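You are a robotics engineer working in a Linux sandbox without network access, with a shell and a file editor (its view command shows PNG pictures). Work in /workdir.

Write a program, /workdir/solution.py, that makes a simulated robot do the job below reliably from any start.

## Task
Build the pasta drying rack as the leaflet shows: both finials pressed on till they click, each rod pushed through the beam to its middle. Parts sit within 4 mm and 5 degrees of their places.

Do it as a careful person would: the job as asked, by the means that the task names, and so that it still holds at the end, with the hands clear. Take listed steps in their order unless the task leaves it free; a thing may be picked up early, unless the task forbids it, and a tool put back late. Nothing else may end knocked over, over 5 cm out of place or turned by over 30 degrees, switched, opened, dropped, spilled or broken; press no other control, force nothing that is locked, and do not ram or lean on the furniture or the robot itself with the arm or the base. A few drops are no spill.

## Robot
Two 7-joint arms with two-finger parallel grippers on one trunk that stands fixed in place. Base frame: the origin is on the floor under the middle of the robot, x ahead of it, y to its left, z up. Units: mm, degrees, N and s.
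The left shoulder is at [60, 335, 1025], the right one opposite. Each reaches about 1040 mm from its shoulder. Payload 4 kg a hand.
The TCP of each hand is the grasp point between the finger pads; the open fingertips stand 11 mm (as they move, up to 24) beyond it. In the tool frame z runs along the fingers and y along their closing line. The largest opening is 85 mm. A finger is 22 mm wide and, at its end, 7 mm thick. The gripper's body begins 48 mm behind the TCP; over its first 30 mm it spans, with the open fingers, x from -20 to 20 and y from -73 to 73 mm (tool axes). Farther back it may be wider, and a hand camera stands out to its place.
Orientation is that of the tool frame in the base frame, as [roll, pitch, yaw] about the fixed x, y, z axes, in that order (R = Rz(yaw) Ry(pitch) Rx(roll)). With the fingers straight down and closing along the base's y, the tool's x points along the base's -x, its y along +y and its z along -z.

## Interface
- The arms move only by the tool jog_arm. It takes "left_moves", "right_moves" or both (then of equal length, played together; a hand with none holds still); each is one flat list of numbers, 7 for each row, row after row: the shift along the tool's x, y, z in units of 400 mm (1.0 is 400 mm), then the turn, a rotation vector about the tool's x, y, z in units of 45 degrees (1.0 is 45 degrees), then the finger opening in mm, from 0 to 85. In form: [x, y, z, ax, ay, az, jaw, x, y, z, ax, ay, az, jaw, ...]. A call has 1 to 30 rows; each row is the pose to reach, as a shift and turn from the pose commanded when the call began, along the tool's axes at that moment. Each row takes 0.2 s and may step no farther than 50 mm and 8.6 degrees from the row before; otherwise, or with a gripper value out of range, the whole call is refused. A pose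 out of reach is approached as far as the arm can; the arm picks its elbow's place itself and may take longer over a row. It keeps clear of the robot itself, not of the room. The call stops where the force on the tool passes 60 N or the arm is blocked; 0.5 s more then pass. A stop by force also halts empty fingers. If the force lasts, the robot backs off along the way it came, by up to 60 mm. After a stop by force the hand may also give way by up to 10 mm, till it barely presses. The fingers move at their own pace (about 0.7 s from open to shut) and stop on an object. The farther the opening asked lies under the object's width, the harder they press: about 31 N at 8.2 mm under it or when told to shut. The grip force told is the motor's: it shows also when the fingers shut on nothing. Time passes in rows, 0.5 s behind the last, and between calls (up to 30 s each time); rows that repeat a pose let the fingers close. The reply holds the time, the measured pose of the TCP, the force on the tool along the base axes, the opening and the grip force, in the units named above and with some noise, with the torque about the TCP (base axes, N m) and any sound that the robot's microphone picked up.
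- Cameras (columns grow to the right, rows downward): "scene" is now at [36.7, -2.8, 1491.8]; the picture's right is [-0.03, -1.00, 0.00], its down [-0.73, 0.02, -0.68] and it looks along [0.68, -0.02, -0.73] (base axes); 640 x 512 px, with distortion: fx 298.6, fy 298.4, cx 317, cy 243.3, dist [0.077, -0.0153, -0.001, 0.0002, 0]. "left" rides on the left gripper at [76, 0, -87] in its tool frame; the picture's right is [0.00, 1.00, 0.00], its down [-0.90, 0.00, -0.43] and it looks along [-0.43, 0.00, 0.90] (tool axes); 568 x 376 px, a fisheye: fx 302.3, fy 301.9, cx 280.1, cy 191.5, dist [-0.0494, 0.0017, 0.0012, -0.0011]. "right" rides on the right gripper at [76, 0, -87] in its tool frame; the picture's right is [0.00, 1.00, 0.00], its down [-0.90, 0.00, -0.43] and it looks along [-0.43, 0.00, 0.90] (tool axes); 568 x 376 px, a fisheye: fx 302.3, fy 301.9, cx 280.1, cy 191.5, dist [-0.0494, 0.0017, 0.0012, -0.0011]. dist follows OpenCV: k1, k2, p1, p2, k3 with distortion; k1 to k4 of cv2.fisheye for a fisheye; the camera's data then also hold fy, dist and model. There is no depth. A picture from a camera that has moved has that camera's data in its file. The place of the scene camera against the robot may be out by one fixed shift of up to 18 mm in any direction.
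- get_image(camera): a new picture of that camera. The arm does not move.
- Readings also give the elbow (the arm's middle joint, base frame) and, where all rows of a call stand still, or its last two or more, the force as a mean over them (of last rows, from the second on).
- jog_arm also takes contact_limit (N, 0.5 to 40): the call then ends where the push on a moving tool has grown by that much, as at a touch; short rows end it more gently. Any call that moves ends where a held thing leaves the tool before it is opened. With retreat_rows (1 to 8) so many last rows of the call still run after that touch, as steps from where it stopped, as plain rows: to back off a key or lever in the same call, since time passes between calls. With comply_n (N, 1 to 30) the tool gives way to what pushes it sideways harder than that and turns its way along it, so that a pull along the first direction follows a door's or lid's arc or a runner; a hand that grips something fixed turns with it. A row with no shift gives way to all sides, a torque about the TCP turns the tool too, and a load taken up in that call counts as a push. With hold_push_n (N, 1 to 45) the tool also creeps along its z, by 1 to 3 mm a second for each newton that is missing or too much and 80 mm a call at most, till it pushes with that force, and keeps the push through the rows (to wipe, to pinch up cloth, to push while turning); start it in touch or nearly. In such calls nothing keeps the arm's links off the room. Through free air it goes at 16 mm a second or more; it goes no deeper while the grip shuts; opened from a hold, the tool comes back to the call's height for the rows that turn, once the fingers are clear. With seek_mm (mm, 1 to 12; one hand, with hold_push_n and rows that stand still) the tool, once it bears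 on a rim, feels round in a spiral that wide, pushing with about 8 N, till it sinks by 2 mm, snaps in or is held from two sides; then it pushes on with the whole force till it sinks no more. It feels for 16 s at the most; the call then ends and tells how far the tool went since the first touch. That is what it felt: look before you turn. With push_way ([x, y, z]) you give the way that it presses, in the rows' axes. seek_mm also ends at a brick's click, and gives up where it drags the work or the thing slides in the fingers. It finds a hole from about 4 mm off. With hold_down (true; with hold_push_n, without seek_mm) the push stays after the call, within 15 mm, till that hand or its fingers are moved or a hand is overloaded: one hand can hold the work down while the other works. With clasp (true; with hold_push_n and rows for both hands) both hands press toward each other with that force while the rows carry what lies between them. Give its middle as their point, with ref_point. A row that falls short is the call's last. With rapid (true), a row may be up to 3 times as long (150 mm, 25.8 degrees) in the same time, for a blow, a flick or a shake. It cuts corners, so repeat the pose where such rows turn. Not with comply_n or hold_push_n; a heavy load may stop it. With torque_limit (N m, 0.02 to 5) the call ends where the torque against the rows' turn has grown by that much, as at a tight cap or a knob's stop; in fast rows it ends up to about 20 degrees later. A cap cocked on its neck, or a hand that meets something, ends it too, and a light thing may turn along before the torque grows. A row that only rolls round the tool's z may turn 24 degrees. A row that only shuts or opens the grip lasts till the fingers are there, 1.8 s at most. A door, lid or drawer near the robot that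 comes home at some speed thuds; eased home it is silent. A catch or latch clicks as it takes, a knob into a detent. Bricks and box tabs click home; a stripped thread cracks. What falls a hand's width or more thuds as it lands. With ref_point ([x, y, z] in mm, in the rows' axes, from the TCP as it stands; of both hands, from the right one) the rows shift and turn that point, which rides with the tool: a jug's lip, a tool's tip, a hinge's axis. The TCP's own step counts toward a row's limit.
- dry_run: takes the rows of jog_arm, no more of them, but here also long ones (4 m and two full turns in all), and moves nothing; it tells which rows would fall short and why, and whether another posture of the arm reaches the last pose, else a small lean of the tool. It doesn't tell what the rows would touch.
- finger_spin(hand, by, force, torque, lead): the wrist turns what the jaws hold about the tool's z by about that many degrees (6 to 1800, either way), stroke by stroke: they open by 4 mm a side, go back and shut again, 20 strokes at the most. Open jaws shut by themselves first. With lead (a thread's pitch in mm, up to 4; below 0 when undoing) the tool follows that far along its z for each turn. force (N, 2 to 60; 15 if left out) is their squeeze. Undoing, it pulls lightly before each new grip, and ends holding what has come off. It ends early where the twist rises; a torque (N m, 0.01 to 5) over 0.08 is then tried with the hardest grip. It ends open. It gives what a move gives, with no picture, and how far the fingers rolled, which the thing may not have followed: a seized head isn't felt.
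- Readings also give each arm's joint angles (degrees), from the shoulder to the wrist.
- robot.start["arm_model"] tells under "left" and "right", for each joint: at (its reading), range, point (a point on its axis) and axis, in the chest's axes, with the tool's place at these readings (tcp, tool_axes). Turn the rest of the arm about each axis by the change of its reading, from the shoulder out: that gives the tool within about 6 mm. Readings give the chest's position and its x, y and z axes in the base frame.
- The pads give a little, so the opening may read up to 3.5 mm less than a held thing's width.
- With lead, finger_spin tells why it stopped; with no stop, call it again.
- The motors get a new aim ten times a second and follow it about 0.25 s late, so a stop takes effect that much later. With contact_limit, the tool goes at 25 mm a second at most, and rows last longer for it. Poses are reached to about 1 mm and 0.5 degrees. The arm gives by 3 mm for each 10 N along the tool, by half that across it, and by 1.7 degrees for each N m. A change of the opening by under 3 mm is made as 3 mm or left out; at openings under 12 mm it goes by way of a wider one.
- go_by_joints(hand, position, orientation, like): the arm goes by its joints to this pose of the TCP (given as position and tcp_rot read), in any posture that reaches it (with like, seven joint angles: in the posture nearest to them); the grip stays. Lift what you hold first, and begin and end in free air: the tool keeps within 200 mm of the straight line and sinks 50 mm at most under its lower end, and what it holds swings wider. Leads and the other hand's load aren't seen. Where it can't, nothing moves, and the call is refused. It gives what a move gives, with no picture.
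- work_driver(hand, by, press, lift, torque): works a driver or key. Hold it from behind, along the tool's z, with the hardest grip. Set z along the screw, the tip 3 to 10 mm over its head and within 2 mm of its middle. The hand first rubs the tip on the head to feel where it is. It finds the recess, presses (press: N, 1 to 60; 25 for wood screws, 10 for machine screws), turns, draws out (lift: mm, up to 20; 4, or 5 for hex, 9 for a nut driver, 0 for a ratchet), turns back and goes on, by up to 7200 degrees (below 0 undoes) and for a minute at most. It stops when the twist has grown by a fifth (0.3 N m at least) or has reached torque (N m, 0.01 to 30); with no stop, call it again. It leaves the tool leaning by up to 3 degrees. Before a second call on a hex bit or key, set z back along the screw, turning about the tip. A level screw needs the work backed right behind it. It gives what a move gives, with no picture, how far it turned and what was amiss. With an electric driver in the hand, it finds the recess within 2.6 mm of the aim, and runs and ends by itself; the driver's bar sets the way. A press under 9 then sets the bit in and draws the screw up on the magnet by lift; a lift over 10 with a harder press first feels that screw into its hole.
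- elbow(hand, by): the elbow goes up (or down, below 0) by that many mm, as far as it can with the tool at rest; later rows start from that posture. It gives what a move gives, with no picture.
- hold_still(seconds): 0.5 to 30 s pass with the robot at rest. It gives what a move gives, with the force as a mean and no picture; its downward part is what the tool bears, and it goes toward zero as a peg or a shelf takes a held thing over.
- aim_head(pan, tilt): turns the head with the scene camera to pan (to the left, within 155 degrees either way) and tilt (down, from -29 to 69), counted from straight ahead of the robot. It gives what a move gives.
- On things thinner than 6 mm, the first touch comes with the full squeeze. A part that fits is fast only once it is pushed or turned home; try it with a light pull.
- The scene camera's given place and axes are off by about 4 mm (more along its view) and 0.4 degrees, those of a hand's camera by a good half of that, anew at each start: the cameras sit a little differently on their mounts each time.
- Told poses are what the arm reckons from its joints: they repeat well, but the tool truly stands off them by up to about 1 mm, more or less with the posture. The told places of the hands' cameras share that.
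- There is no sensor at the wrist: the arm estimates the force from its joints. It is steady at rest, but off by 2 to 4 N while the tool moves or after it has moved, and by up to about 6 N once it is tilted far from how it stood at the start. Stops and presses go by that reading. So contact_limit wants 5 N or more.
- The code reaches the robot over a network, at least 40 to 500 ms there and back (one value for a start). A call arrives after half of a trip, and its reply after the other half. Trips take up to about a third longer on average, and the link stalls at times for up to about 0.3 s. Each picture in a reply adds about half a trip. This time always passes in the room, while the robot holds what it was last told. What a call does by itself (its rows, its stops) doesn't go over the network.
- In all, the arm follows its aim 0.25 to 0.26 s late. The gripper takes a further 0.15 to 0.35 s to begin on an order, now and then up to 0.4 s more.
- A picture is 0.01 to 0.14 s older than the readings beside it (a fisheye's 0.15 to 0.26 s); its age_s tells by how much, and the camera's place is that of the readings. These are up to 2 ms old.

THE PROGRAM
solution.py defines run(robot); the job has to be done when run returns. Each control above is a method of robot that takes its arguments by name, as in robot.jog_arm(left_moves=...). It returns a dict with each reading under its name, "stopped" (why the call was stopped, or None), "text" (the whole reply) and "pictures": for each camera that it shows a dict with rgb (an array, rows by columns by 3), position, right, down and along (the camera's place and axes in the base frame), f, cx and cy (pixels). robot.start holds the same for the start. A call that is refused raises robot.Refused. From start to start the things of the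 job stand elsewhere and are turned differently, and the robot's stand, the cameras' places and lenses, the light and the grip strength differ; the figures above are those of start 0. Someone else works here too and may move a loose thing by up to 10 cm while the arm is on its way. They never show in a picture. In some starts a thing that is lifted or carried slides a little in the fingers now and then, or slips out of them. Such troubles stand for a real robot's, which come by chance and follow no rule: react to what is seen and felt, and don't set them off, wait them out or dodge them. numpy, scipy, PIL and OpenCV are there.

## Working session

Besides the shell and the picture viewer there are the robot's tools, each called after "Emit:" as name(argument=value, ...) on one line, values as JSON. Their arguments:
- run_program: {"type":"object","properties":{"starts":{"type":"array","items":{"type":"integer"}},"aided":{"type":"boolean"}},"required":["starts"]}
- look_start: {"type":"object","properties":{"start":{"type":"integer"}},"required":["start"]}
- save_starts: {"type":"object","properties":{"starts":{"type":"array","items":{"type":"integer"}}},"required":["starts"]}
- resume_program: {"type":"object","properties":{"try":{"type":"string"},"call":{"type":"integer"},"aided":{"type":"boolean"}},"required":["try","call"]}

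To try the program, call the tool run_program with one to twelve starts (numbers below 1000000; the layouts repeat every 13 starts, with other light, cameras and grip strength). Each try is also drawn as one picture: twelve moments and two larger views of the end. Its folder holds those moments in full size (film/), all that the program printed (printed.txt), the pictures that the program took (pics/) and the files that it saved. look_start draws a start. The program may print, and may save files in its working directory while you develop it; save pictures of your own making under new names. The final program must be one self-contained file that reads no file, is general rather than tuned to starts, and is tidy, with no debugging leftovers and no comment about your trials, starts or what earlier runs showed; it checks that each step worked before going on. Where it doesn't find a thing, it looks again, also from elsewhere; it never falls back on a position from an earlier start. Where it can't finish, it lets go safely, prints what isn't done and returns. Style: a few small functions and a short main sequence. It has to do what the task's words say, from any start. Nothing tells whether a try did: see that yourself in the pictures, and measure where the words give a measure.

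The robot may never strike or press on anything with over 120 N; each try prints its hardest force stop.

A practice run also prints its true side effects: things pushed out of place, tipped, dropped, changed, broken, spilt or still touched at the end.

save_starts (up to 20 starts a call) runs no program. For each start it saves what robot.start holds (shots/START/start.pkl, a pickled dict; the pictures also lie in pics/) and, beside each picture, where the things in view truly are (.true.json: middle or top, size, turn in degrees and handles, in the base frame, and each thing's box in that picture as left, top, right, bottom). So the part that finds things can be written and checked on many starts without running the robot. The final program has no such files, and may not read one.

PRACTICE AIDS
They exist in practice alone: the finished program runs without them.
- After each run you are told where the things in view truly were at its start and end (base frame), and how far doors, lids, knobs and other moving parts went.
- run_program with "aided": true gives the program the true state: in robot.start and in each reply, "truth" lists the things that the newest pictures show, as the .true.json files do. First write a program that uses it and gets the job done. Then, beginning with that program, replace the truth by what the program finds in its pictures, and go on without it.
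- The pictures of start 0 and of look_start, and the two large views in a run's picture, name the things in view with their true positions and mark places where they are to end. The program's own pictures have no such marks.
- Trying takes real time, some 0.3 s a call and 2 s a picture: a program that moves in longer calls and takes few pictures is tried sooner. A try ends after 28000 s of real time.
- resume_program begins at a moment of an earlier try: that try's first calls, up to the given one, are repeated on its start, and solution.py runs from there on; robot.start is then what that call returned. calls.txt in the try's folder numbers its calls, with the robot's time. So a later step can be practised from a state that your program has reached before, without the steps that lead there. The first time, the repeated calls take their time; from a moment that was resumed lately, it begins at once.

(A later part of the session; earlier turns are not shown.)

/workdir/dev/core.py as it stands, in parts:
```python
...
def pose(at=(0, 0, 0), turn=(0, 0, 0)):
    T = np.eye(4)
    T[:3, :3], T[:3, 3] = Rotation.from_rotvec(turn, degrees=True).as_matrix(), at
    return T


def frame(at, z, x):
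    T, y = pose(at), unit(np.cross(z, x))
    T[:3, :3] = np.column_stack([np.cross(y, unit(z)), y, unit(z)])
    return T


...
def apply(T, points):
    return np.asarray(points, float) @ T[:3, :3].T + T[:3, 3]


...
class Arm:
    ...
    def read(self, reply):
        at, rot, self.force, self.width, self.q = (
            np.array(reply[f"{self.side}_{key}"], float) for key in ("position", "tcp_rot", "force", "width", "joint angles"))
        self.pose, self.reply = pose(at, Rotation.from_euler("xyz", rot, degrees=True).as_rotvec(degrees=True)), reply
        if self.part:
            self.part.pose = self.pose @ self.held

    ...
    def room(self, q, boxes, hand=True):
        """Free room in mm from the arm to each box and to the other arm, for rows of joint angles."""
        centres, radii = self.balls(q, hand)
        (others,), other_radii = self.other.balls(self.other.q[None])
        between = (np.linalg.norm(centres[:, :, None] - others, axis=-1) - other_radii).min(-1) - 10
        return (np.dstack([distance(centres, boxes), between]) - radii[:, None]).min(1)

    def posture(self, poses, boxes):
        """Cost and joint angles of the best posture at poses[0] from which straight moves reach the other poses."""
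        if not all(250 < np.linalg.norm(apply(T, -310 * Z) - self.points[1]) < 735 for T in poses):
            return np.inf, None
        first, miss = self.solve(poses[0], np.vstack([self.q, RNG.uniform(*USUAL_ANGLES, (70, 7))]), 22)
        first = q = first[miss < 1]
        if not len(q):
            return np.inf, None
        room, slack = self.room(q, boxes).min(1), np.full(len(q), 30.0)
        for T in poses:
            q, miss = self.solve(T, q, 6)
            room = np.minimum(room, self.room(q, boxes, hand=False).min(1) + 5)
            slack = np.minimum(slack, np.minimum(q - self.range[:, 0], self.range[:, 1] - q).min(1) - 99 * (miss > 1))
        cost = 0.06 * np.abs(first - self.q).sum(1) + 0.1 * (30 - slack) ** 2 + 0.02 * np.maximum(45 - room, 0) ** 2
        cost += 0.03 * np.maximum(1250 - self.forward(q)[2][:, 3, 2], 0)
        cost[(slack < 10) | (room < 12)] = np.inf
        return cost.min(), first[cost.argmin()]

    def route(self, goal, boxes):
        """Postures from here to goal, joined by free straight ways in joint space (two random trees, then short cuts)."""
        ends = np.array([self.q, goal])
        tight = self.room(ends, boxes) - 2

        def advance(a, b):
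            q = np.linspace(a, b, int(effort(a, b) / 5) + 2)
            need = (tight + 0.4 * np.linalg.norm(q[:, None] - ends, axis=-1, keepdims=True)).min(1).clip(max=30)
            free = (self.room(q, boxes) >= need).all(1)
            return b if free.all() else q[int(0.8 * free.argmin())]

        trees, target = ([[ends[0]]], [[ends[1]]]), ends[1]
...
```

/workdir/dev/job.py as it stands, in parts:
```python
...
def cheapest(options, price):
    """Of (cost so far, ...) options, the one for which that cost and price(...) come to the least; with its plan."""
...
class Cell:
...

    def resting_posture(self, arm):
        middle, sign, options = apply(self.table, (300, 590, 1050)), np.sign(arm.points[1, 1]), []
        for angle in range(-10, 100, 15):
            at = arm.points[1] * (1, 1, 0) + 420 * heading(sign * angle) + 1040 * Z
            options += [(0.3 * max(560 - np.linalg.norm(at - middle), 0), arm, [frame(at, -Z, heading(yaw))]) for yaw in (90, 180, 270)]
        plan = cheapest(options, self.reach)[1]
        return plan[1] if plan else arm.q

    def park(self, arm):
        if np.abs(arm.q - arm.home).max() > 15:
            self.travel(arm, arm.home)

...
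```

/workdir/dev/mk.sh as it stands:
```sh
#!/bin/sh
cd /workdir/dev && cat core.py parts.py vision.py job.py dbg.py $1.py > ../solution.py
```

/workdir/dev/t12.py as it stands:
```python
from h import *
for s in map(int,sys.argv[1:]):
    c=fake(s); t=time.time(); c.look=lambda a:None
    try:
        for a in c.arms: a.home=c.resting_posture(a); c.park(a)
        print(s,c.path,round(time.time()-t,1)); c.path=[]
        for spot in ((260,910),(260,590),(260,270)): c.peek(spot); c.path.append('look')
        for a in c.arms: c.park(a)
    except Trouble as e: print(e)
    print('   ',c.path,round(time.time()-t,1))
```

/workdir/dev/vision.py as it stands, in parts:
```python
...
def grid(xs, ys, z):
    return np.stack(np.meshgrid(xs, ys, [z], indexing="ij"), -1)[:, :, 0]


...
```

```bash
cd /workdir/dev; python - <<'E'
s=open('core.py').read()
s=s.replace("tight = self.room(ends, boxes) - 2","tight = self.room(ends, boxes).clip(max=10) - 4")
s=s.replace("need = (tight + 0.4 *","need = (tight + 0.3 *")
s=s.replace('''        cost[(slack < 10) | (room < 12)] = np.inf
''','''        between = self.room(np.linspace(self.q, first, 6).reshape(-1, 7), boxes).min(1).reshape(6, -1)
        cost += (between[0].clip(max=10) - between.min(0)).clip(0, 60)
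        cost[(slack < 10) | (room < 12)] = np.inf
''')
open('core.py','w').write(s)
s=open('job.py').read()
a=s.index('    def resting_posture'); b=s.index('    def park')
s=s[:a]+'''    def resting_posture(self, arm):
        """A posture near the arm's own, with the hand away from the work."""
        work = apply(self.table, (300, 590, 1030))
        places = [arm.pose[:3, 3] * (1, 1, 0) + (x, y, 1030) for x in range(-300, 201, 100) for y in range(-300, 301, 100)]
        options = [(0.3 * max(540 - np.linalg.norm(at - work), 0) + 0.1 * np.linalg.norm(at - arm.pose[:3, 3]), arm,
                    [frame(at, -Z, arm.pose[:3, 0])]) for at in places]
        plan = cheapest(options, self.reach)[1]
        return plan[1] if plan else arm.q

'''+s[b:]
open('job.py','w').write(s)
E
python t12.py 0 5 12 2 7 8 1 3 4 6 9 10 11
```

```text
0 [('l', 231, 157, 1030), ('r', 325, -529, 1087), ('r', 389, -488, 1079), ('r', 501, -480, 1030)] 1.3
    [('l', 581, 313, 1051), 'look', ('l', 611, 163, 1050), ('l', 583, -7, 1051), 'look', ('l', 231, 157, 1030), ('r', 584, -327, 1051), 'look', ('r', 501, -480, 1030)] 1.6
5 [('l', 240, 136, 1030), ('r', 306, -522, 1078), ('r', 442, -492, 1080), ('r', 489, -489, 1030)] 0.6
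    [('l', 596, 284, 1051), 'look', ('l', 624, 133, 1053), ('l', 591, -36, 1051), 'look', ('l', 416, 35, 1075), ('l', 240, 136, 1030), ('r', 585, -356, 1051), 'look', ('r', 489, -489, 1030)] 0.9
12 [('l', -32, 763, 1030), ('r', 271, 62, 1030)] 0.1
    [('l', 178, 775, 1080), 'look', ('l', 300, 680, 1045), ('l', 405, 549, 1080), 'look', ('l', 525, 465, 1051), ('l', 631, 323, 1080), 'look', ('l', 386, 729, 1060), ('l', -32, 763, 1030)] 0.2
2 [('l', 397, 281, 1025), ('l', 294, 327, 1030), ('r', 218, -163, 1030)] 0.1
    [('l', 577, 315, 1051), 'look', ('l', 294, 327, 1030), ('r', 577, -5, 1051), 'look', ('r', 565, -184, 979), ('r', 577, -325, 1051), 'look', ('r', 404, -191, 1021), ('r', 218, -163, 1030)] 0.4
7 [('l', 406, 146, 1050), ('l', 351, 190, 1030), ('r', 371, -274, 1062), ('r', 271, -271, 1030)] 0.1
    [('l', 595, 216, 1051), 'look', ('l', 351, 190, 1030), ('r', 365, -230, 1084), ('r', 475, -192, 1090), ('r', 573, -126, 1059), ('r', 594, -104, 1051), 'look', ('r', 569, -274, 968), ('r', 592, -424, 1051), 'look', ('r', 490, -362, 952), ('r', 398, -299, 980), ('r', 327, -278, 1021), ('r', 271, -271, 1030)] 0.5
8 [('l', 436, 273, 1006), ('l', 394, 325, 1030), ('r', 418, -224, 1032), ('r', 352, -233, 1058), ('r', 287, -242, 1030)] 0.1
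    [('l', 642, 305, 1051), 'look', ('l', 394, 325, 1030), ('r', 465, -105, 1116), ('r', 642, -15, 1051), 'look', ('r', 662, -261, 1051), 'look', ('r', 470, -210, 1100), ('r', 287, -242, 1030)] 0.2
1 [('l', 305, 201, 1030), ('r', 220, -187, 1030)] 0.1
    [('l', 592, 265, 1051), 'look', ('l', 305, 201, 1030), ('r', 592, -55, 1051), 'look', ('r', 591, -222, 1002), ('r', 592, -375, 1051), 'look', ('r', 416, -213, 1036), ('r', 220, -187, 1030)] 0.3
3 [('l', 363, 201, 999), ('l', 292, 231, 1030), ('r', 376, -248, 1066), ('r', 276, -262, 1030)] 0.1
    [('l', 597, 315, 1051), 'look', ('l', 292, 231, 1030), ('r', 452, -139, 1086), ('r', 597, -5, 1051), 'look', ('r', 596, -181, 999), ('r', 597, -325, 1051), 'look', ('r', 416, -252, 1031), ('r', 276, -262, 1030)] 0.3
4 [('r', 232, -158, 1030)] 0.1
    [('l', 454, 460, 1007), ('l', 582, 263, 1051), 'look', ('l', 447, 468, 981), ('l', 315, 566, 1030), ('r', 579, -57, 1051), 'look', ('r', 597, -303, 1051), 'look', ('r', 232, -158, 1030)] 0.4
6 [('l', 372, 237, 1078), ('l', 321, 285, 1030), ('r', 382, -238, 1040), ('r', 283, -249, 1030)] 0.1
    [('l', 463, 296, 1070), ('l', 598, 309, 1051), 'look', ('l', 463, 296, 1070), ('l', 321, 285, 1030), ('r', 448, -128, 1095), ('r', 600, -11, 1051), 'look', ('r', 605, -183, 1012), ('r', 601, -331, 1051), 'look', ('r', 521, -307, 1053), ('r', 381, -244, 1041), ('r', 283, -249, 1030)] 0.4
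9 [('l', 402, 308, 1015), ('l', 373, 367, 1030), ('r', 239, -136, 1030)] 0.1
    [('l', 592, 300, 1051), 'look', ('l', 373, 367, 1030), ('r', 592, -20, 1051), 'look', ('r', 612, -266, 1051), 'look', ('r', 239, -136, 1030)] 0.3
10 [('l', 405, 302, 1030), ('r', 456, -548, 1030)] 0.1
    [('l', 592, 204, 1051), 'look', ('l', 632, 65, 1041), ('l', 593, -116, 1051), 'look', ('l', 577, 145, 1056), ('l', 405, 302, 1030), ('r', 595, -436, 1051), 'look'] 0.3
11 [('l', 425, 294, 995), ('l', 384, 348, 1030), ('r', 210, -187, 1030)] 0.1
    [('l', 585, 292, 1051), 'look', ('l', 384, 348, 1030), ('r', 584, -28, 1051), 'look', ('r', 602, -274, 1051), 'look', ('r', 210, -187, 1030)] 0.4
```

```bash
cd /workdir/dev; python - <<'E'
s=open('job.py').read()
a=s.index('    def resting_posture'); b=s.index('    def park')
s=s[:a]+'''    def resting_posture(self, arm):
        """A posture near the arm's own, with the hand on its own side and away from the work."""
        work, options = apply(self.table, (300, 590, 1030)), []
        for shift in grid(range(-300, 201, 100), range(-300, 301, 100), 0).reshape(-1, 3):
            at = arm.pose[:3, 3] * (1, 1, 0) + shift + 1030 * Z
            cost = 0.3 * max(540 - np.linalg.norm(at - work), 0) + 0.15 * max(380 - at[1] * np.sign(arm.points[1, 1]), 0)
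            options.append((cost + 0.1 * np.linalg.norm(shift), arm, [frame(at, -Z, arm.pose[:3, 0])]))
        plan = cheapest(options, self.reach)[1]
        return plan[1] if plan else arm.q

'''+s[b:]
open('job.py','w').write(s)
E
python t12.py 0 5 12 2 7 8 1 3 4 6 9 10 11 | grep -v look; sh mk.sh e10
```

```text
0 [('l', 379, 263, 1020), ('l', 332, 357, 1030), ('r', 325, -529, 1087), ('r', 389, -488, 1079), ('r', 501, -480, 1030)] 1.3
5 [('l', 387, 241, 1010), ('l', 340, 336, 1030), ('r', 297, -579, 1088), ('r', 309, -544, 1084), ('r', 452, -436, 1054), ('r', 480, -352, 1027), ('r', 556, -408, 981), ('r', 489, -589, 1030)] 0.9
12 [('l', -32, 763, 1030), ('r', 356, 59, 1009), ('r', 304, 20, 1028), ('r', 291, -15, 1030), ('r', 275, -124, 1033), ('r', 271, -138, 1030)] 0.5
2 [('l', 394, 427, 1030), ('r', 544, -216, 1075), ('r', 518, -463, 1030)] 0.2
7 [('l', 461, 241, 1013), ('l', 451, 390, 1030), ('r', 467, -274, 1049), ('r', 404, -317, 1056), ('r', 271, -371, 1030)] 0.2
8 [('l', 494, 425, 1030), ('r', 474, -369, 978), ('r', 466, -406, 978), ('r', 487, -442, 1030)] 0.3
1 [('l', 505, 401, 1030), ('r', 386, -212, 1084), ('r', 354, -257, 1093), ('r', 320, -287, 1030)] 0.2
3 [('l', 443, 330, 1001), ('l', 391, 431, 1030), ('r', 469, -193, 1077), ('r', 489, -335, 1014), ('r', 476, -462, 1030)] 0.3
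4 [('r', 232, -258, 1030)] 0.2
6 [('l', 425, 285, 1028), ('l', 421, 385, 1030), ('r', 487, -287, 1011), ('r', 483, -372, 999), ('r', 483, -449, 1030)] 0.3
9 [('l', 420, 320, 1033), ('l', 373, 367, 1030), ('r', 450, -293, 995), ('r', 439, -436, 1030)] 0.1
10 [('l', 505, 402, 1030), ('r', 456, -548, 1030)] 0.1
11 [('l', 428, 296, 999), ('l', 384, 348, 1030), ('r', 510, -187, 1022), ('r', 486, -294, 1044), ('r', 504, -388, 1020), ('r', 510, -487, 1030)] 0.3
```

Emit:
run_program(starts=[0,5,12,1,2,3,4,6,7,8,9,10], aided=true)

```text
start 0: the program ran to its end; ended at 34 s after 22 calls; force stops 0; side effects: none; picture: runs/019_start0/film.png
truly, at the start (base frame, mm): pasta rack base middle [794.0, -82.0, 753.0], turned -87.0 degrees; rack upright middle [584.0, 108.0, 754.0], turned -97.0 degrees; rack upright middle [584.0, -137.0, 754.0], turned -92.0 degrees; rack beam middle [523.0, -15.0, 755.0], turned 90.0 degrees; drying rod middle [739.0, 395.0, 756.0], turned -112.0 degrees; drying rod middle [723.0, 357.0, 756.0], turned -112.0 degrees; drying rod middle [707.0, 318.0, 756.0], turned -112.0 degrees; drying rod middle [691.0, 279.0, 756.0], turned -112.0 degrees; drying rod middle [670.0, -365.0, 756.0], turned -51.0 degrees; drying rod middle [696.0, -397.0, 756.0], turned -51.0 degrees; drying rod middle [723.0, -430.0, 756.0], turned -51.0 degrees; drying rod middle [749.0, -463.0, 756.0], turned -51.0 degrees; rack finial middle [662.0, 90.0, 754.0], turned -144.0 degrees; rack finial middle [649.0, -89.0, 754.0], turned -161.0 degrees
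truly, at the end (base frame, mm): pasta rack base middle [794.0, -82.0, 753.0], turned -87.0 degrees; rack upright middle [584.0, 108.0, 754.0], turned -97.0 degrees; rack upright middle [584.0, -137.0, 754.0], turned -92.0 degrees; rack beam middle [523.0, -15.0, 755.0], turned 90.0 degrees; drying rod middle [739.0, 395.0, 756.0], turned -112.0 degrees; drying rod middle [723.0, 357.0, 756.0], turned -112.0 degrees; drying rod middle [707.0, 318.0, 756.0], turned -112.0 degrees; drying rod middle [691.0, 279.0, 756.0], turned -112.0 degrees; drying rod middle [670.0, -365.0, 756.0], turned -51.0 degrees; drying rod middle [696.0, -397.0, 756.0], turned -51.0 degrees; drying rod middle [723.0, -430.0, 756.0], turned -51.0 degrees; drying rod middle [749.0, -463.0, 756.0], turned -51.0 degrees; rack finial middle [662.0, 90.0, 754.0], turned -144.0 degrees; rack finial middle [649.0, -89.0, 754.0], turned -161.0 degrees; rod rest middle [710.0, -414.0, 746.0], turned -51.0 degrees
     fit v2 pads share 0.92 weak 0.77 d[2.5, -1.2, -4.4, -0.0, 0.0, 0.0] at [429.0, 156.1, 1091.4]
     5.2 l gbj [380.2, 263.2, 1020.4] F[0.3, 1.0, 0.9] w85.3/0.0 q[-36, 26, -69, 97, 20, 84, 143] dq 0  
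     7.8 l gbj [331.1, 358.0, 1030.3] F[0.4, -0.6, 0.8] w85.3/0.1 q[-76, 38, -111, 111, 35, 85, 136] dq 1  
     fit v3 pads share 0.95 weak 0.90 d[-1.7, 2.9, -3.2, -0.0, 0.0, 0.0] at [302.7, -577.2, 1090.4]
     9.4 r gbj [268.1, -542.3, 1079.3] F[0.5, -1.4, 1.0] w85.3/0.0 q[-40, 2, 6, 99, 0, 84, -133] dq 0  
    11.8 r gbj [314.6, -455.7, 1046.4] F[-0.8, -1.3, 1.9] w85.3/0.1 q[0, 16, 39, 95, -8, 95, -125] dq 0  
    12.9 r gbj [323.3, -441.5, 1044.7] F[-0.1, -1.1, 1.4] w85.3/0.0 q[6, 19, 43, 94, -10, 97, -123] dq 0  
    14.4 r gbj [500.9, -479.9, 1029.7] F[0.4, -0.1, 0.3] w85.3/0.1 q[17, 30, 60, 83, -26, 82, -137] dq 0  
[469.2, -597.6, 0.0, 0.0, 0.0, 0.2]
    17.0 l gbj [577.6, 312.8, 1050.9] F[-1.9, 1.2, 0.5] w85.3/0.1 q[-41, 40, -80, 84, 48, 77, 140] dq 0  
     look v4
    20.2 l gbj [606.2, 161.4, 1047.9] F[-1.2, 1.0, 1.2] w85.3/0.1 q[-13, 42, -69, 71, 49, 82, 130] dq 1  
    22.3 l gbj [578.8, -7.1, 1050.5] F[-0.8, 1.5, -0.4] w85.3/0.2 q[15, 44, -56, 57, 48, 86, 120] dq 0  
     look v5
    26.4 l gbj [502.2, 215.3, 1045.9] F[-0.1, 0.1, 0.1] w85.3/0.1 q[-31, 39, -82, 85, 40, 84, 130] dq 1  
    29.1 l gbj [331.7, 357.6, 1030.2] F[-0.1, 0.9, 0.4] w85.3/0.1 q[-76, 38, -112, 111, 35, 86, 136] dq 1  
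    31.1 r gbj [579.9, -326.8, 1051.7] F[-0.1, 0.4, -0.6] w85.3/0.0 q[45, 32, 75, 87, -38, 72, -148] dq 1  
     look v6
    34.2 r gbj [500.9, -480.7, 1030.6] F[0.6, 0.8, 2.0] w85.3/0.1 q[17, 30, 60, 83, -26, 82, -137] dq 0

start 5: the program ran to its end; ended at 38 s after 22 calls; force stops 0; side effects: none; picture: runs/019_start5/film.png
truly, at the start (base frame, mm): pasta rack base middle [830.0, -115.0, 753.0], turned -94.0 degrees; rack upright middle [559.0, 96.0, 754.0], turned -103.0 degrees; rack upright middle [529.0, -180.0, 754.0], turned -88.0 degrees; rack beam middle [660.0, -100.0, 755.0], turned -94.0 degrees; drying rod middle [735.0, 376.0, 756.0], turned -79.0 degrees; drying rod middle [742.0, 334.0, 756.0], turned -79.0 degrees; drying rod middle [750.0, 293.0, 756.0], turned -79.0 degrees; drying rod middle [758.0, 252.0, 756.0], turned -79.0 degrees; drying rod middle [746.0, -367.0, 756.0], turned -73.0 degrees; drying rod middle [758.0, -407.0, 756.0], turned -73.0 degrees; drying rod middle [770.0, -447.0, 756.0], turned -73.0 degrees; drying rod middle [782.0, -487.0, 756.0], turned -73.0 degrees; rack finial middle [724.0, 72.0, 754.0], turned -165.0 degrees; rack finial middle [718.0, -259.0, 754.0], turned 8.0 degrees
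truly, at the end (base frame, mm): pasta rack base middle [830.0, -115.0, 753.0], turned -94.0 degrees; rack upright middle [559.0, 96.0, 754.0], turned -103.0 degrees; rack upright middle [529.0, -180.0, 754.0], turned -88.0 degrees; rack beam middle [660.0, -100.0, 755.0], turned -94.0 degrees; drying rod middle [735.0, 376.0, 756.0], turned -79.0 degrees; drying rod middle [742.0, 334.0, 756.0], turned -79.0 degrees; drying rod middle [750.0, 293.0, 756.0], turned -79.0 degrees; drying rod middle [758.0, 252.0, 756.0], turned -79.0 degrees; drying rod middle [746.0, -367.0, 756.0], turned -73.0 degrees; drying rod middle [758.0, -407.0, 756.0], turned -73.0 degrees; drying rod middle [770.0, -447.0, 756.0], turned -73.0 degrees; drying rod middle [782.0, -487.0, 756.0], turned -73.0 degrees; rack finial middle [724.0, 72.0, 754.0], turned -165.0 degrees; rack finial middle [718.0, -259.0, 754.0], turned 8.0 degrees; rod rest middle [764.0, -427.0, 746.0], turned -73.0 degrees
     fit v2 pads share 0.87 weak 0.65 d[-0.5, 2.0, 4.5, 0.0, -0.0, -0.0] at [440.1, 138.1, 1050.2]
     5.5 l gbj [387.3, 241.7, 1010.3] F[1.0, -1.1, 0.5] w85.0/0.0 q[-32, 26, -66, 98, 20, 81, 141] dq 0  
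     8.2 l gbj [339.3, 336.6, 1029.8] F[0.5, -2.3, 0.8] w85.0/0.1 q[-72, 35, -108, 110, 34, 84, 135] dq 1  
     fit v3 pads share 0.89 weak 0.67 d[2.5, -1.4, -2.3, -0.0, 0.0, 0.0] at [286.9, -590.6, 1092.7]
    10.4 r gbj [332.5, -521.4, 1065.4] F[0.1, 2.6, 0.8] w85.0/0.0 q[-41, 8, -1, 95, -5, 83, -132] dq 2  
    12.1 r gbj [405.8, -503.7, 1072.8] F[-0.8, 0.2, -1.6] w85.0/0.1 q[-22, 12, 21, 90, -19, 84, -120] dq 0  
    14.9 r gbj [509.9, -530.9, 1029.6] F[0.1, 1.3, 0.1] w85.0/0.0 q[6, 33, 65, 82, -41, 86, -113] dq 1  
    16.2 r gbj [488.8, -589.2, 1029.6] F[0.9, 0.0, -2.0] w85.0/0.0 q[6, 42, 76, 75, -41, 92, -116] dq 2  
[485.0, -630.0, 0.0, 0.0, 0.0, 0.0]
    18.9 l gbj [596.8, 279.7, 1050.7] F[-0.1, 0.7, 1.0] w85.0/0.0 q[-33, 41, -78, 79, 50, 79, 139] dq 1  
     look v4
    22.5 l gbj [626.9, 129.9, 1048.8] F[0.1, 1.9, 1.6] w85.0/0.1 q[-6, 45, -66, 64, 50, 84, 130] dq 1  
    24.6 l gbj [597.3, -40.6, 1051.1] F[0.4, 0.1, 0.9] w85.0/0.1 q[21, 49, -53, 46, 49, 89, 124] dq 0  
     look v5
    28.9 l gbj [524.9, 190.4, 1054.5] F[1.3, -2.8, 0.9] w85.0/0.0 q[-26, 41, -80, 79, 40, 85, 131] dq 0  
    31.8 l gbj [338.9, 336.5, 1030.3] F[2.0, -3.2, 0.4] w85.0/0.0 q[-74, 33, -107, 110, 32, 82, 139] dq 1  
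    34.2 r gbj [597.1, -360.3, 1051.4] F[0.4, 0.0, -0.7] w85.0/0.1 q[41, 40, 84, 83, -49, 81, -139] dq 1  
     look v6
    37.9 r gbj [488.8, -589.5, 1030.0] F[0.1, 0.2, 1.0] w85.0/0.1 q[6, 42, 76, 75, -40, 92, -116] dq 2

start 12: the program ran to its end; ended at 60 s after 22 calls; force stops 0; side effects: none; picture: runs/019_start12/film.png
truly, at the start (base frame, mm): pasta rack base middle [453.0, 621.0, 753.0], turned -38.0 degrees; rack upright middle [260.0, 557.0, 754.0], turned -50.0 degrees; rack upright middle [430.0, 384.0, 754.0], turned -46.0 degrees; rack beam middle [440.0, 462.0, 755.0], turned -44.0 degrees; drying rod middle [122.0, 844.0, 756.0], turned -53.0 degrees; drying rod middle [148.0, 811.0, 756.0], turned -53.0 degrees; drying rod middle [173.0, 777.0, 756.0], turned -53.0 degrees; drying rod middle [199.0, 744.0, 756.0], turned -53.0 degrees; drying rod middle [693.0, 403.0, 756.0], turned -12.0 degrees; drying rod middle [734.0, 394.0, 756.0], turned -12.0 degrees; drying rod middle [775.0, 385.0, 756.0], turned -12.0 degrees; drying rod middle [816.0, 377.0, 756.0], turned -12.0 degrees; rack finial middle [281.0, 451.0, 754.0], turned 37.0 degrees; rack finial middle [491.0, 237.0, 754.0], turned -143.0 degrees; rod rest middle [160.0, 794.0, 746.0], turned -53.0 degrees
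truly, at the end (base frame, mm): pasta rack base middle [453.0, 621.0, 753.0], turned -38.0 degrees; rack upright middle [260.0, 557.0, 754.0], turned -50.0 degrees; rack upright middle [430.0, 384.0, 754.0], turned -46.0 degrees; rack beam middle [440.0, 462.0, 755.0], turned -44.0 degrees; drying rod middle [122.0, 844.0, 756.0], turned -53.0 degrees; drying rod middle [148.0, 811.0, 756.0], turned -53.0 degrees; drying rod middle [173.0, 777.0, 756.0], turned -53.0 degrees; drying rod middle [199.0, 744.0, 756.0], turned -53.0 degrees; drying rod middle [693.0, 403.0, 756.0], turned -12.0 degrees; drying rod middle [734.0, 394.0, 756.0], turned -12.0 degrees; drying rod middle [775.0, 385.0, 756.0], turned -12.0 degrees; drying rod middle [816.0, 377.0, 756.0], turned -12.0 degrees; rack finial middle [281.0, 451.0, 754.0], turned 37.0 degrees; rack finial middle [491.0, 237.0, 754.0], turned -143.0 degrees; rod rest middle [160.0, 794.0, 746.0], turned -53.0 degrees; red tape gun middle [-50.0, 1031.0, 769.0], turned 55.0 degrees
     fit v2 pads share 0.91 weak 0.78 d[-2.6, 2.0, 4.8, 0.0, -0.0, 0.0] at [170.8, 664.5, 1059.4]
     6.2 l gbj [-32.2, 762.3, 1029.7] F[1.2, 1.0, -0.3] w85.2/0.0 q[-86, 20, 23, 87, -8, 75, -71] dq 2  
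     fit v3 pads share 0.88 weak 0.68 d[1.4, -2.1, -0.6, 0.0, 0.0, -0.0] at [369.5, 59.9, 1006.6]
     8.7 r gbj [256.1, 13.0, 923.5] F[0.1, 0.9, -1.9] w85.2/0.1 q[52, 30, -6, 92, -3, 73, 119] dq 0  
    10.2 r gbj [220.8, -8.6, 905.8] F[-1.8, 0.7, -3.3] w85.2/0.1 q[51, 26, -8, 104, -5, 62, 112] dq 0  
    12.0 r gbj [260.7, -9.8, 941.2] F[0.0, -0.1, -1.3] w85.2/0.1 q[52, 12, -3, 115, -4, 46, 108] dq 0  
    13.5 r gbj [270.1, -46.3, 972.9] F[-0.9, 0.8, -1.2] w85.2/0.0 q[62, 7, 9, 114, -1, 53, 115] dq 3  
    16.0 r gbj [270.9, -138.3, 1030.6] F[0.2, -1.2, -2.1] w85.2/0.1 q[88, -4, 44, 112, 3, 70, 135] dq 4  
[690.0, -5.0, 0.0, 0.0, 0.0, 45.0]
    20.7 l gbj [181.5, 773.2, 1080.5] F[-0.3, 1.6, 0.0] w85.2/0.1 q[-56, 21, 29, 76, -10, 86, -141] dq 3  
     look v4
    30.9 l gbj [315.4, 672.9, 1051.6] F[0.9, 1.3, -0.7] w85.2/0.1 q[-64, 22, -16, 79, 5, 85, 3] dq 0  
    39.2 l gbj [407.3, 546.8, 1080.1] F[0.9, 1.4, -0.5] w85.2/0.0 q[-71, 22, -57, 83, 18, 85, 149] dq 1  
     look v5
    43.6 l gbj [535.4, 472.1, 1080.9] F[-0.8, 1.3, 0.3] w85.2/0.1 q[-37, 30, -33, 64, 12, 91, 140] dq 0  
    46.0 l gbj [633.2, 319.7, 1079.9] F[0.0, 1.1, 0.0] w85.2/0.1 q[-4, 39, -12, 45, 7, 96, 130] dq 1  
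     look v6
    54.0 l gbj [395.6, 720.5, 1055.4] F[3.7, -0.4, -0.9] w85.2/0.1 q[-45, 29, 6, 66, -1, 86, 30] dq 1  
    60.1 l gbj [-31.7, 762.1, 1030.5] F[1.8, 0.5, 0.3] w85.2/0.1 q[-86, 20, 23, 86, -8, 76, -70] dq 3

start 1: the program ran to its end; ended at 41 s after 22 calls; force stops 0; side effects: none; picture: runs/019_start1/film.png
truly, at the start (base frame, mm): pasta rack base middle [806.0, -45.0, 753.0], turned 75.0 degrees; rack upright middle [596.0, 33.0, 754.0], turned -100.0 degrees; rack upright middle [609.0, -210.0, 754.0], turned -82.0 degrees; rack beam middle [670.0, -117.0, 755.0], turned -91.0 degrees; drying rod middle [654.0, 348.0, 756.0], turned -64.0 degrees; drying rod middle [673.0, 310.0, 756.0], turned -64.0 degrees; drying rod middle [691.0, 273.0, 756.0], turned -64.0 degrees; drying rod middle [710.0, 235.0, 756.0], turned -64.0 degrees; drying rod middle [762.0, -378.0, 756.0], turned -106.0 degrees; drying rod middle [750.0, -418.0, 756.0], turned -106.0 degrees; drying rod middle [738.0, -458.0, 756.0], turned -106.0 degrees; drying rod middle [727.0, -499.0, 756.0], turned -106.0 degrees; rack finial middle [524.0, 151.0, 754.0], turned -162.0 degrees; rack finial middle [608.0, -352.0, 754.0], turned -152.0 degrees; rod rest middle [682.0, 291.0, 746.0], turned -64.0 degrees
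truly, at the end (base frame, mm): pasta rack base middle [806.0, -45.0, 753.0], turned 75.0 degrees; rack upright middle [596.0, 33.0, 754.0], turned -100.0 degrees; rack upright middle [609.0, -210.0, 754.0], turned -82.0 degrees; rack beam middle [670.0, -117.0, 755.0], turned -91.0 degrees; drying rod middle [654.0, 348.0, 756.0], turned -64.0 degrees; drying rod middle [673.0, 310.0, 756.0], turned -64.0 degrees; drying rod middle [691.0, 273.0, 756.0], turned -64.0 degrees; drying rod middle [710.0, 235.0, 756.0], turned -64.0 degrees; drying rod middle [762.0, -378.0, 756.0], turned -106.0 degrees; drying rod middle [750.0, -418.0, 756.0], turned -106.0 degrees; drying rod middle [738.0, -458.0, 756.0], turned -106.0 degrees; drying rod middle [727.0, -499.0, 756.0], turned -106.0 degrees; rack finial middle [524.0, 151.0, 754.0], turned -162.0 degrees; rack finial middle [608.0, -352.0, 754.0], turned -152.0 degrees; rod rest middle [682.0, 291.0, 746.0], turned -64.0 degrees
     fit v2 pads share 0.87 weak 0.72 d[0.7, -0.9, 3.8, -0.0, 0.0, 0.0] at [504.7, 199.7, 1005.4]
     5.9 l gbj [405.4, 400.9, 1029.4] F[0.7, -0.9, 0.1] w85.3/0.1 q[-67, 42, -100, 100, 42, 89, 144] dq 0  
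     fit v3 pads share 0.82 weak 0.63 d[-0.7, -2.0, 1.1, 0.0, -0.0, -0.0] at [420.7, -188.7, 1090.4]
     8.3 r gbj [375.8, -244.5, 1062.1] F[1.8, 0.6, 0.0] w85.3/0.0 q[-52, 18, -83, 99, 17, 79, 145] dq 0  
    10.5 r gbj [320.2, -286.6, 1030.0] F[2.2, 0.0, 0.0] w85.3/0.1 q[-81, 17, -106, 112, 17, 73, 150] dq 0  
[475.0, -645.0, 0.0, 0.0, 0.0, 0.0]
    13.0 l gbj [587.4, 264.5, 1051.1] F[0.7, 1.6, 0.7] w85.3/0.1 q[-33, 43, -82, 81, 53, 81, 134] dq 1  
     look v4
    16.7 l gbj [616.2, 114.1, 1043.9] F[-0.7, 0.2, 0.5] w85.3/0.0 q[-5, 46, -68, 64, 52, 85, 128] dq 1  
    18.8 l gbj [587.0, -55.5, 1051.3] F[0.1, 1.4, -0.5] w85.3/0.1 q[24, 48, -49, 46, 47, 88, 123] dq 1  
     look v5
    23.3 l gbj [560.3, 214.8, 1029.5] F[0.0, -0.2, 1.2] w85.3/0.1 q[-22, 44, -73, 74, 43, 88, 134] dq 1  
    26.2 l gbj [405.4, 400.6, 1030.2] F[0.6, -0.5, 0.9] w85.3/0.1 q[-68, 42, -99, 100, 41, 88, 144] dq 0  
    29.3 r gbj [462.3, -257.4, 1056.1] F[-0.2, -1.0, -1.1] w85.3/0.1 q[-34, 19, -59, 92, 17, 73, 146] dq 0  
    32.6 r gbj [607.0, -300.7, 1051.3] F[-0.4, -0.5, -0.6] w85.3/0.0 q[5, 24, -4, 76, 12, 68, 138] dq 0  
     look v6
    36.4 r gbj [538.6, -284.5, 1045.6] F[0.8, -1.9, 0.8] w85.3/0.0 q[-19, 21, -35, 86, 14, 68, 138] dq 0  
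    38.6 r gbj [466.7, -264.4, 1059.6] F[2.1, -0.3, -0.3] w85.3/0.0 q[-43, 17, -65, 96, 17, 68, 140] dq 0  
    41.3 r gbj [319.5, -286.9, 1029.8] F[1.1, -0.6, 0.8] w85.3/0.1 q[-78, 20, -107, 113, 20, 74, 145] dq 4

start 2: the program ran to its end; ended at 42 s after 20 calls; force stops 0; side effects: none; picture: runs/019_start2/film.png
truly, at the start (base frame, mm): pasta rack base middle [786.0, 11.0, 753.0], turned -95.0 degrees; rack upright middle [580.0, 111.0, 754.0], turned -90.0 degrees; rack upright middle [571.0, -125.0, 754.0], turned -88.0 degrees; rack beam middle [656.0, 4.0, 755.0], turned -97.0 degrees; drying rod middle [654.0, 387.0, 756.0], turned -65.0 degrees; drying rod middle [671.0, 349.0, 756.0], turned -65.0 degrees; drying rod middle [689.0, 311.0, 756.0], turned -65.0 degrees; drying rod middle [706.0, 273.0, 756.0], turned -65.0 degrees; drying rod middle [747.0, -325.0, 756.0], turned -82.0 degrees; drying rod middle [753.0, -367.0, 756.0], turned -82.0 degrees; drying rod middle [759.0, -409.0, 756.0], turned -82.0 degrees; drying rod middle [764.0, -450.0, 756.0], turned -82.0 degrees; rack finial middle [532.0, 36.0, 754.0], turned 162.0 degrees; rack finial middle [519.0, -56.0, 754.0], turned 128.0 degrees; rod rest middle [680.0, 330.0, 746.0], turned -65.0 degrees; rod rest middle [756.0, -388.0, 746.0], turned -82.0 degrees
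truly, at the end (base frame, mm): pasta rack base middle [786.0, 11.0, 753.0], turned -95.0 degrees; rack upright middle [580.0, 111.0, 754.0], turned -90.0 degrees; rack upright middle [571.0, -125.0, 754.0], turned -88.0 degrees; rack beam middle [656.0, 4.0, 755.0], turned -97.0 degrees; drying rod middle [654.0, 387.0, 756.0], turned -65.0 degrees; drying rod middle [671.0, 349.0, 756.0], turned -65.0 degrees; drying rod middle [689.0, 311.0, 756.0], turned -65.0 degrees; drying rod middle [706.0, 273.0, 756.0], turned -65.0 degrees; drying rod middle [747.0, -325.0, 756.0], turned -82.0 degrees; drying rod middle [753.0, -367.0, 756.0], turned -82.0 degrees; drying rod middle [759.0, -409.0, 756.0], turned -82.0 degrees; drying rod middle [764.0, -450.0, 756.0], turned -82.0 degrees; rack finial middle [532.0, 36.0, 754.0], turned 162.0 degrees; rack finial middle [519.0, -56.0, 754.0], turned 128.0 degrees; rod rest middle [756.0, -388.0, 746.0], turned -82.0 degrees; rod rest middle [680.0, 330.0, 746.0], turned -65.0 degrees
     fit v2 pads share 0.89 weak 0.68 d[-0.2, -2.3, 1.3, 0.0, 0.0, -0.0] at [494.0, 224.5, 998.3]
     5.6 l gbj [393.7, 426.9, 1030.3] F[-0.4, 0.3, -0.1] w85.0/0.1 q[-72, 44, -102, 100, 42, 91, 146] dq 0  
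     fit v3 pads share 0.89 weak 0.67 d[-1.6, 0.8, 3.1, -0.0, 0.0, 0.0] at [519.9, -162.5, 1031.1]
     8.2 r gbj [520.8, -147.6, 1025.5] F[0.8, 0.4, -1.5] w85.0/0.0 q[8, 28, -18, 74, 4, 79, 119] dq 0  
    15.4 r gbj [555.9, -219.0, 897.2] F[0.5, -0.8, -1.5] w85.0/0.1 q[29, 42, 28, 78, -16, 72, -8] dq 0  
    22.4 r gbj [518.6, -462.7, 1030.2] F[0.4, 0.3, -1.0] w85.0/0.1 q[24, 39, 76, 80, -37, 89, -131] dq 1  
[469.8, -597.7, 0.0, 0.0, 0.0, 0.2]
    24.7 l gbj [578.4, 312.5, 1051.8] F[0.0, -1.3, -1.1] w85.0/0.0 q[-41, 42, -84, 83, 52, 80, 138] dq 0  
     look v4
    28.2 l gbj [604.6, 160.3, 1043.4] F[-2.0, 1.3, 1.5] w85.0/0.1 q[-12, 42, -67, 71, 48, 81, 130] dq 1  
    30.2 l gbj [579.1, -7.8, 1051.2] F[0.4, -0.6, -0.3] w85.0/0.1 q[16, 43, -51, 58, 45, 84, 122] dq 1  
     look v5
    34.4 l gbj [538.4, 247.1, 1023.9] F[-0.9, 0.0, 1.4] w85.0/0.2 q[-28, 42, -75, 79, 42, 86, 135] dq 1  
    37.2 l gbj [393.8, 427.3, 1029.9] F[0.1, 0.2, 0.0] w85.0/0.1 q[-72, 44, -102, 101, 43, 91, 146] dq 0  
    39.0 r gbj [581.3, -326.9, 1051.6] F[-0.3, 2.2, -0.7] w85.0/0.1 q[47, 35, 81, 86, -43, 75, -145] dq 0  
     look v6
    42.1 r gbj [517.8, -463.7, 1030.0] F[2.0, 0.1, -1.8] w85.0/0.0 q[24, 38, 76, 80, -37, 89, -131] dq 1

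start 3: the program ran to its end; ended at 48 s after 21 calls; force stops 0; side effects: none; picture: runs/019_start3/film.png
truly, at the start (base frame, mm): pasta rack base middle [787.0, -65.0, 753.0], turned -87.0 degrees; rack upright middle [570.0, 132.0, 754.0], turned -86.0 degrees; rack upright middle [578.0, -133.0, 754.0], turned -93.0 degrees; rack beam middle [638.0, -83.0, 755.0], turned -87.0 degrees; drying rod middle [732.0, 402.0, 756.0], turned -87.0 degrees; drying rod middle [734.0, 360.0, 756.0], turned -87.0 degrees; drying rod middle [736.0, 318.0, 756.0], turned -87.0 degrees; drying rod middle [738.0, 276.0, 756.0], turned -87.0 degrees; drying rod middle [716.0, -327.0, 756.0], turned -106.0 degrees; drying rod middle [704.0, -368.0, 756.0], turned -106.0 degrees; drying rod middle [692.0, -408.0, 756.0], turned -106.0 degrees; drying rod middle [680.0, -448.0, 756.0], turned -106.0 degrees; rack finial middle [684.0, 139.0, 754.0], turned -162.0 degrees; rack finial middle [521.0, -202.0, 754.0], turned -2.0 degrees; rod rest middle [735.0, 339.0, 746.0], turned -87.0 degrees; rod rest middle [698.0, -388.0, 746.0], turned -106.0 degrees
truly, at the end (base frame, mm): pasta rack base middle [787.0, -65.0, 753.0], turned -87.0 degrees; rack upright middle [570.0, 132.0, 754.0], turned -86.0 degrees; rack upright middle [578.0, -133.0, 754.0], turned -93.0 degrees; rack beam middle [638.0, -83.0, 755.0], turned -87.0 degrees; drying rod middle [732.0, 402.0, 756.0], turned -87.0 degrees; drying rod middle [734.0, 360.0, 756.0], turned -87.0 degrees; drying rod middle [736.0, 318.0, 756.0], turned -87.0 degrees; drying rod middle [738.0, 276.0, 756.0], turned -87.0 degrees; drying rod middle [716.0, -327.0, 756.0], turned -106.0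 degrees; drying rod middle [704.0, -368.0, 756.0], turned -106.0 degrees; drying rod middle [692.0, -408.0, 756.0], turned -106.0 degrees; drying rod middle [680.0, -448.0, 756.0], turned -106.0 degrees; rack finial middle [684.0, 139.0, 754.0], turned -162.0 degrees; rack finial middle [521.0, -202.0, 754.0], turned -2.0 degrees; rod rest middle [698.0, -388.0, 746.0], turned -106.0 degrees
     fit v2 pads share 0.90 weak 0.73 d[0.7, -1.0, 3.5, 0.0, -0.0, 0.0] at [490.8, 230.5, 1000.6]
     5.5 l gbj [441.0, 328.4, 1000.2] F[-0.5, -1.0, -1.8] w85.2/0.0 q[-46, 36, -76, 95, 32, 82, 147] dq 0  
     7.7 l gbj [391.8, 431.9, 1029.9] F[0.8, -2.9, -0.7] w85.2/0.1 q[-73, 44, -103, 101, 43, 91, 146] dq 0  
     fit v3 pads share 0.90 weak 0.72 d[0.2, -0.8, 0.3, -0.0, -0.0, 0.0] at [476.1, -262.5, 1078.3]
    14.2 r gbj [426.4, -337.4, 1016.8] F[1.5, 0.2, -0.5] w85.2/0.1 q[5, 18, 2, 92, 5, 82, 51] dq 1  
    19.9 r gbj [443.3, -392.9, 999.9] F[1.2, -0.4, 0.1] w85.2/0.1 q[15, 24, 35, 90, -11, 82, -42] dq 1  
    25.5 r gbj [476.4, -461.8, 1030.1] F[2.4, -0.7, 0.6] w85.2/0.1 q[26, 29, 70, 89, -28, 82, -135] dq 1  
[485.0, -600.0, 0.0, 0.0, 0.0, 0.0]
    28.2 l gbj [597.3, 309.9, 1051.3] F[-0.6, -1.6, 0.3] w85.2/0.1 q[-38, 44, -82, 80, 52, 81, 140] dq 1  
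     look v4
    32.1 l gbj [626.1, 157.3, 1050.0] F[-0.4, 0.9, 0.2] w85.2/0.1 q[-12, 46, -72, 66, 54, 85, 130] dq 0  
    34.2 l gbj [597.4, -10.2, 1051.2] F[0.6, 0.6, 0.2] w85.2/0.1 q[14, 49, -64, 52, 56, 90, 121] dq 0  
     look v5
    38.8 l gbj [555.7, 254.5, 1037.3] F[1.0, -0.3, -0.9] w85.2/0.0 q[-29, 45, -80, 77, 47, 89, 135] dq 2  
    41.7 l gbj [391.3, 431.7, 1029.7] F[-1.3, -1.2, 0.4] w85.2/0.0 q[-73, 45, -103, 101, 43, 91, 146] dq 0  
    43.7 r gbj [597.3, -330.0, 1050.9] F[0.4, -1.2, 0.0] w85.2/0.1 q[41, 32, 69, 83, -36, 72, -151] dq 0  
     look v6
    47.9 r gbj [476.8, -460.9, 1029.5] F[0.9, -0.9, -1.4] w85.2/0.1 q[26, 30, 70, 89, -28, 82, -135] dq 1

start 4: the program ran to its end; ended at 80 s after 19 calls; force stops 0; side effects: none; picture: runs/019_start4/film.png
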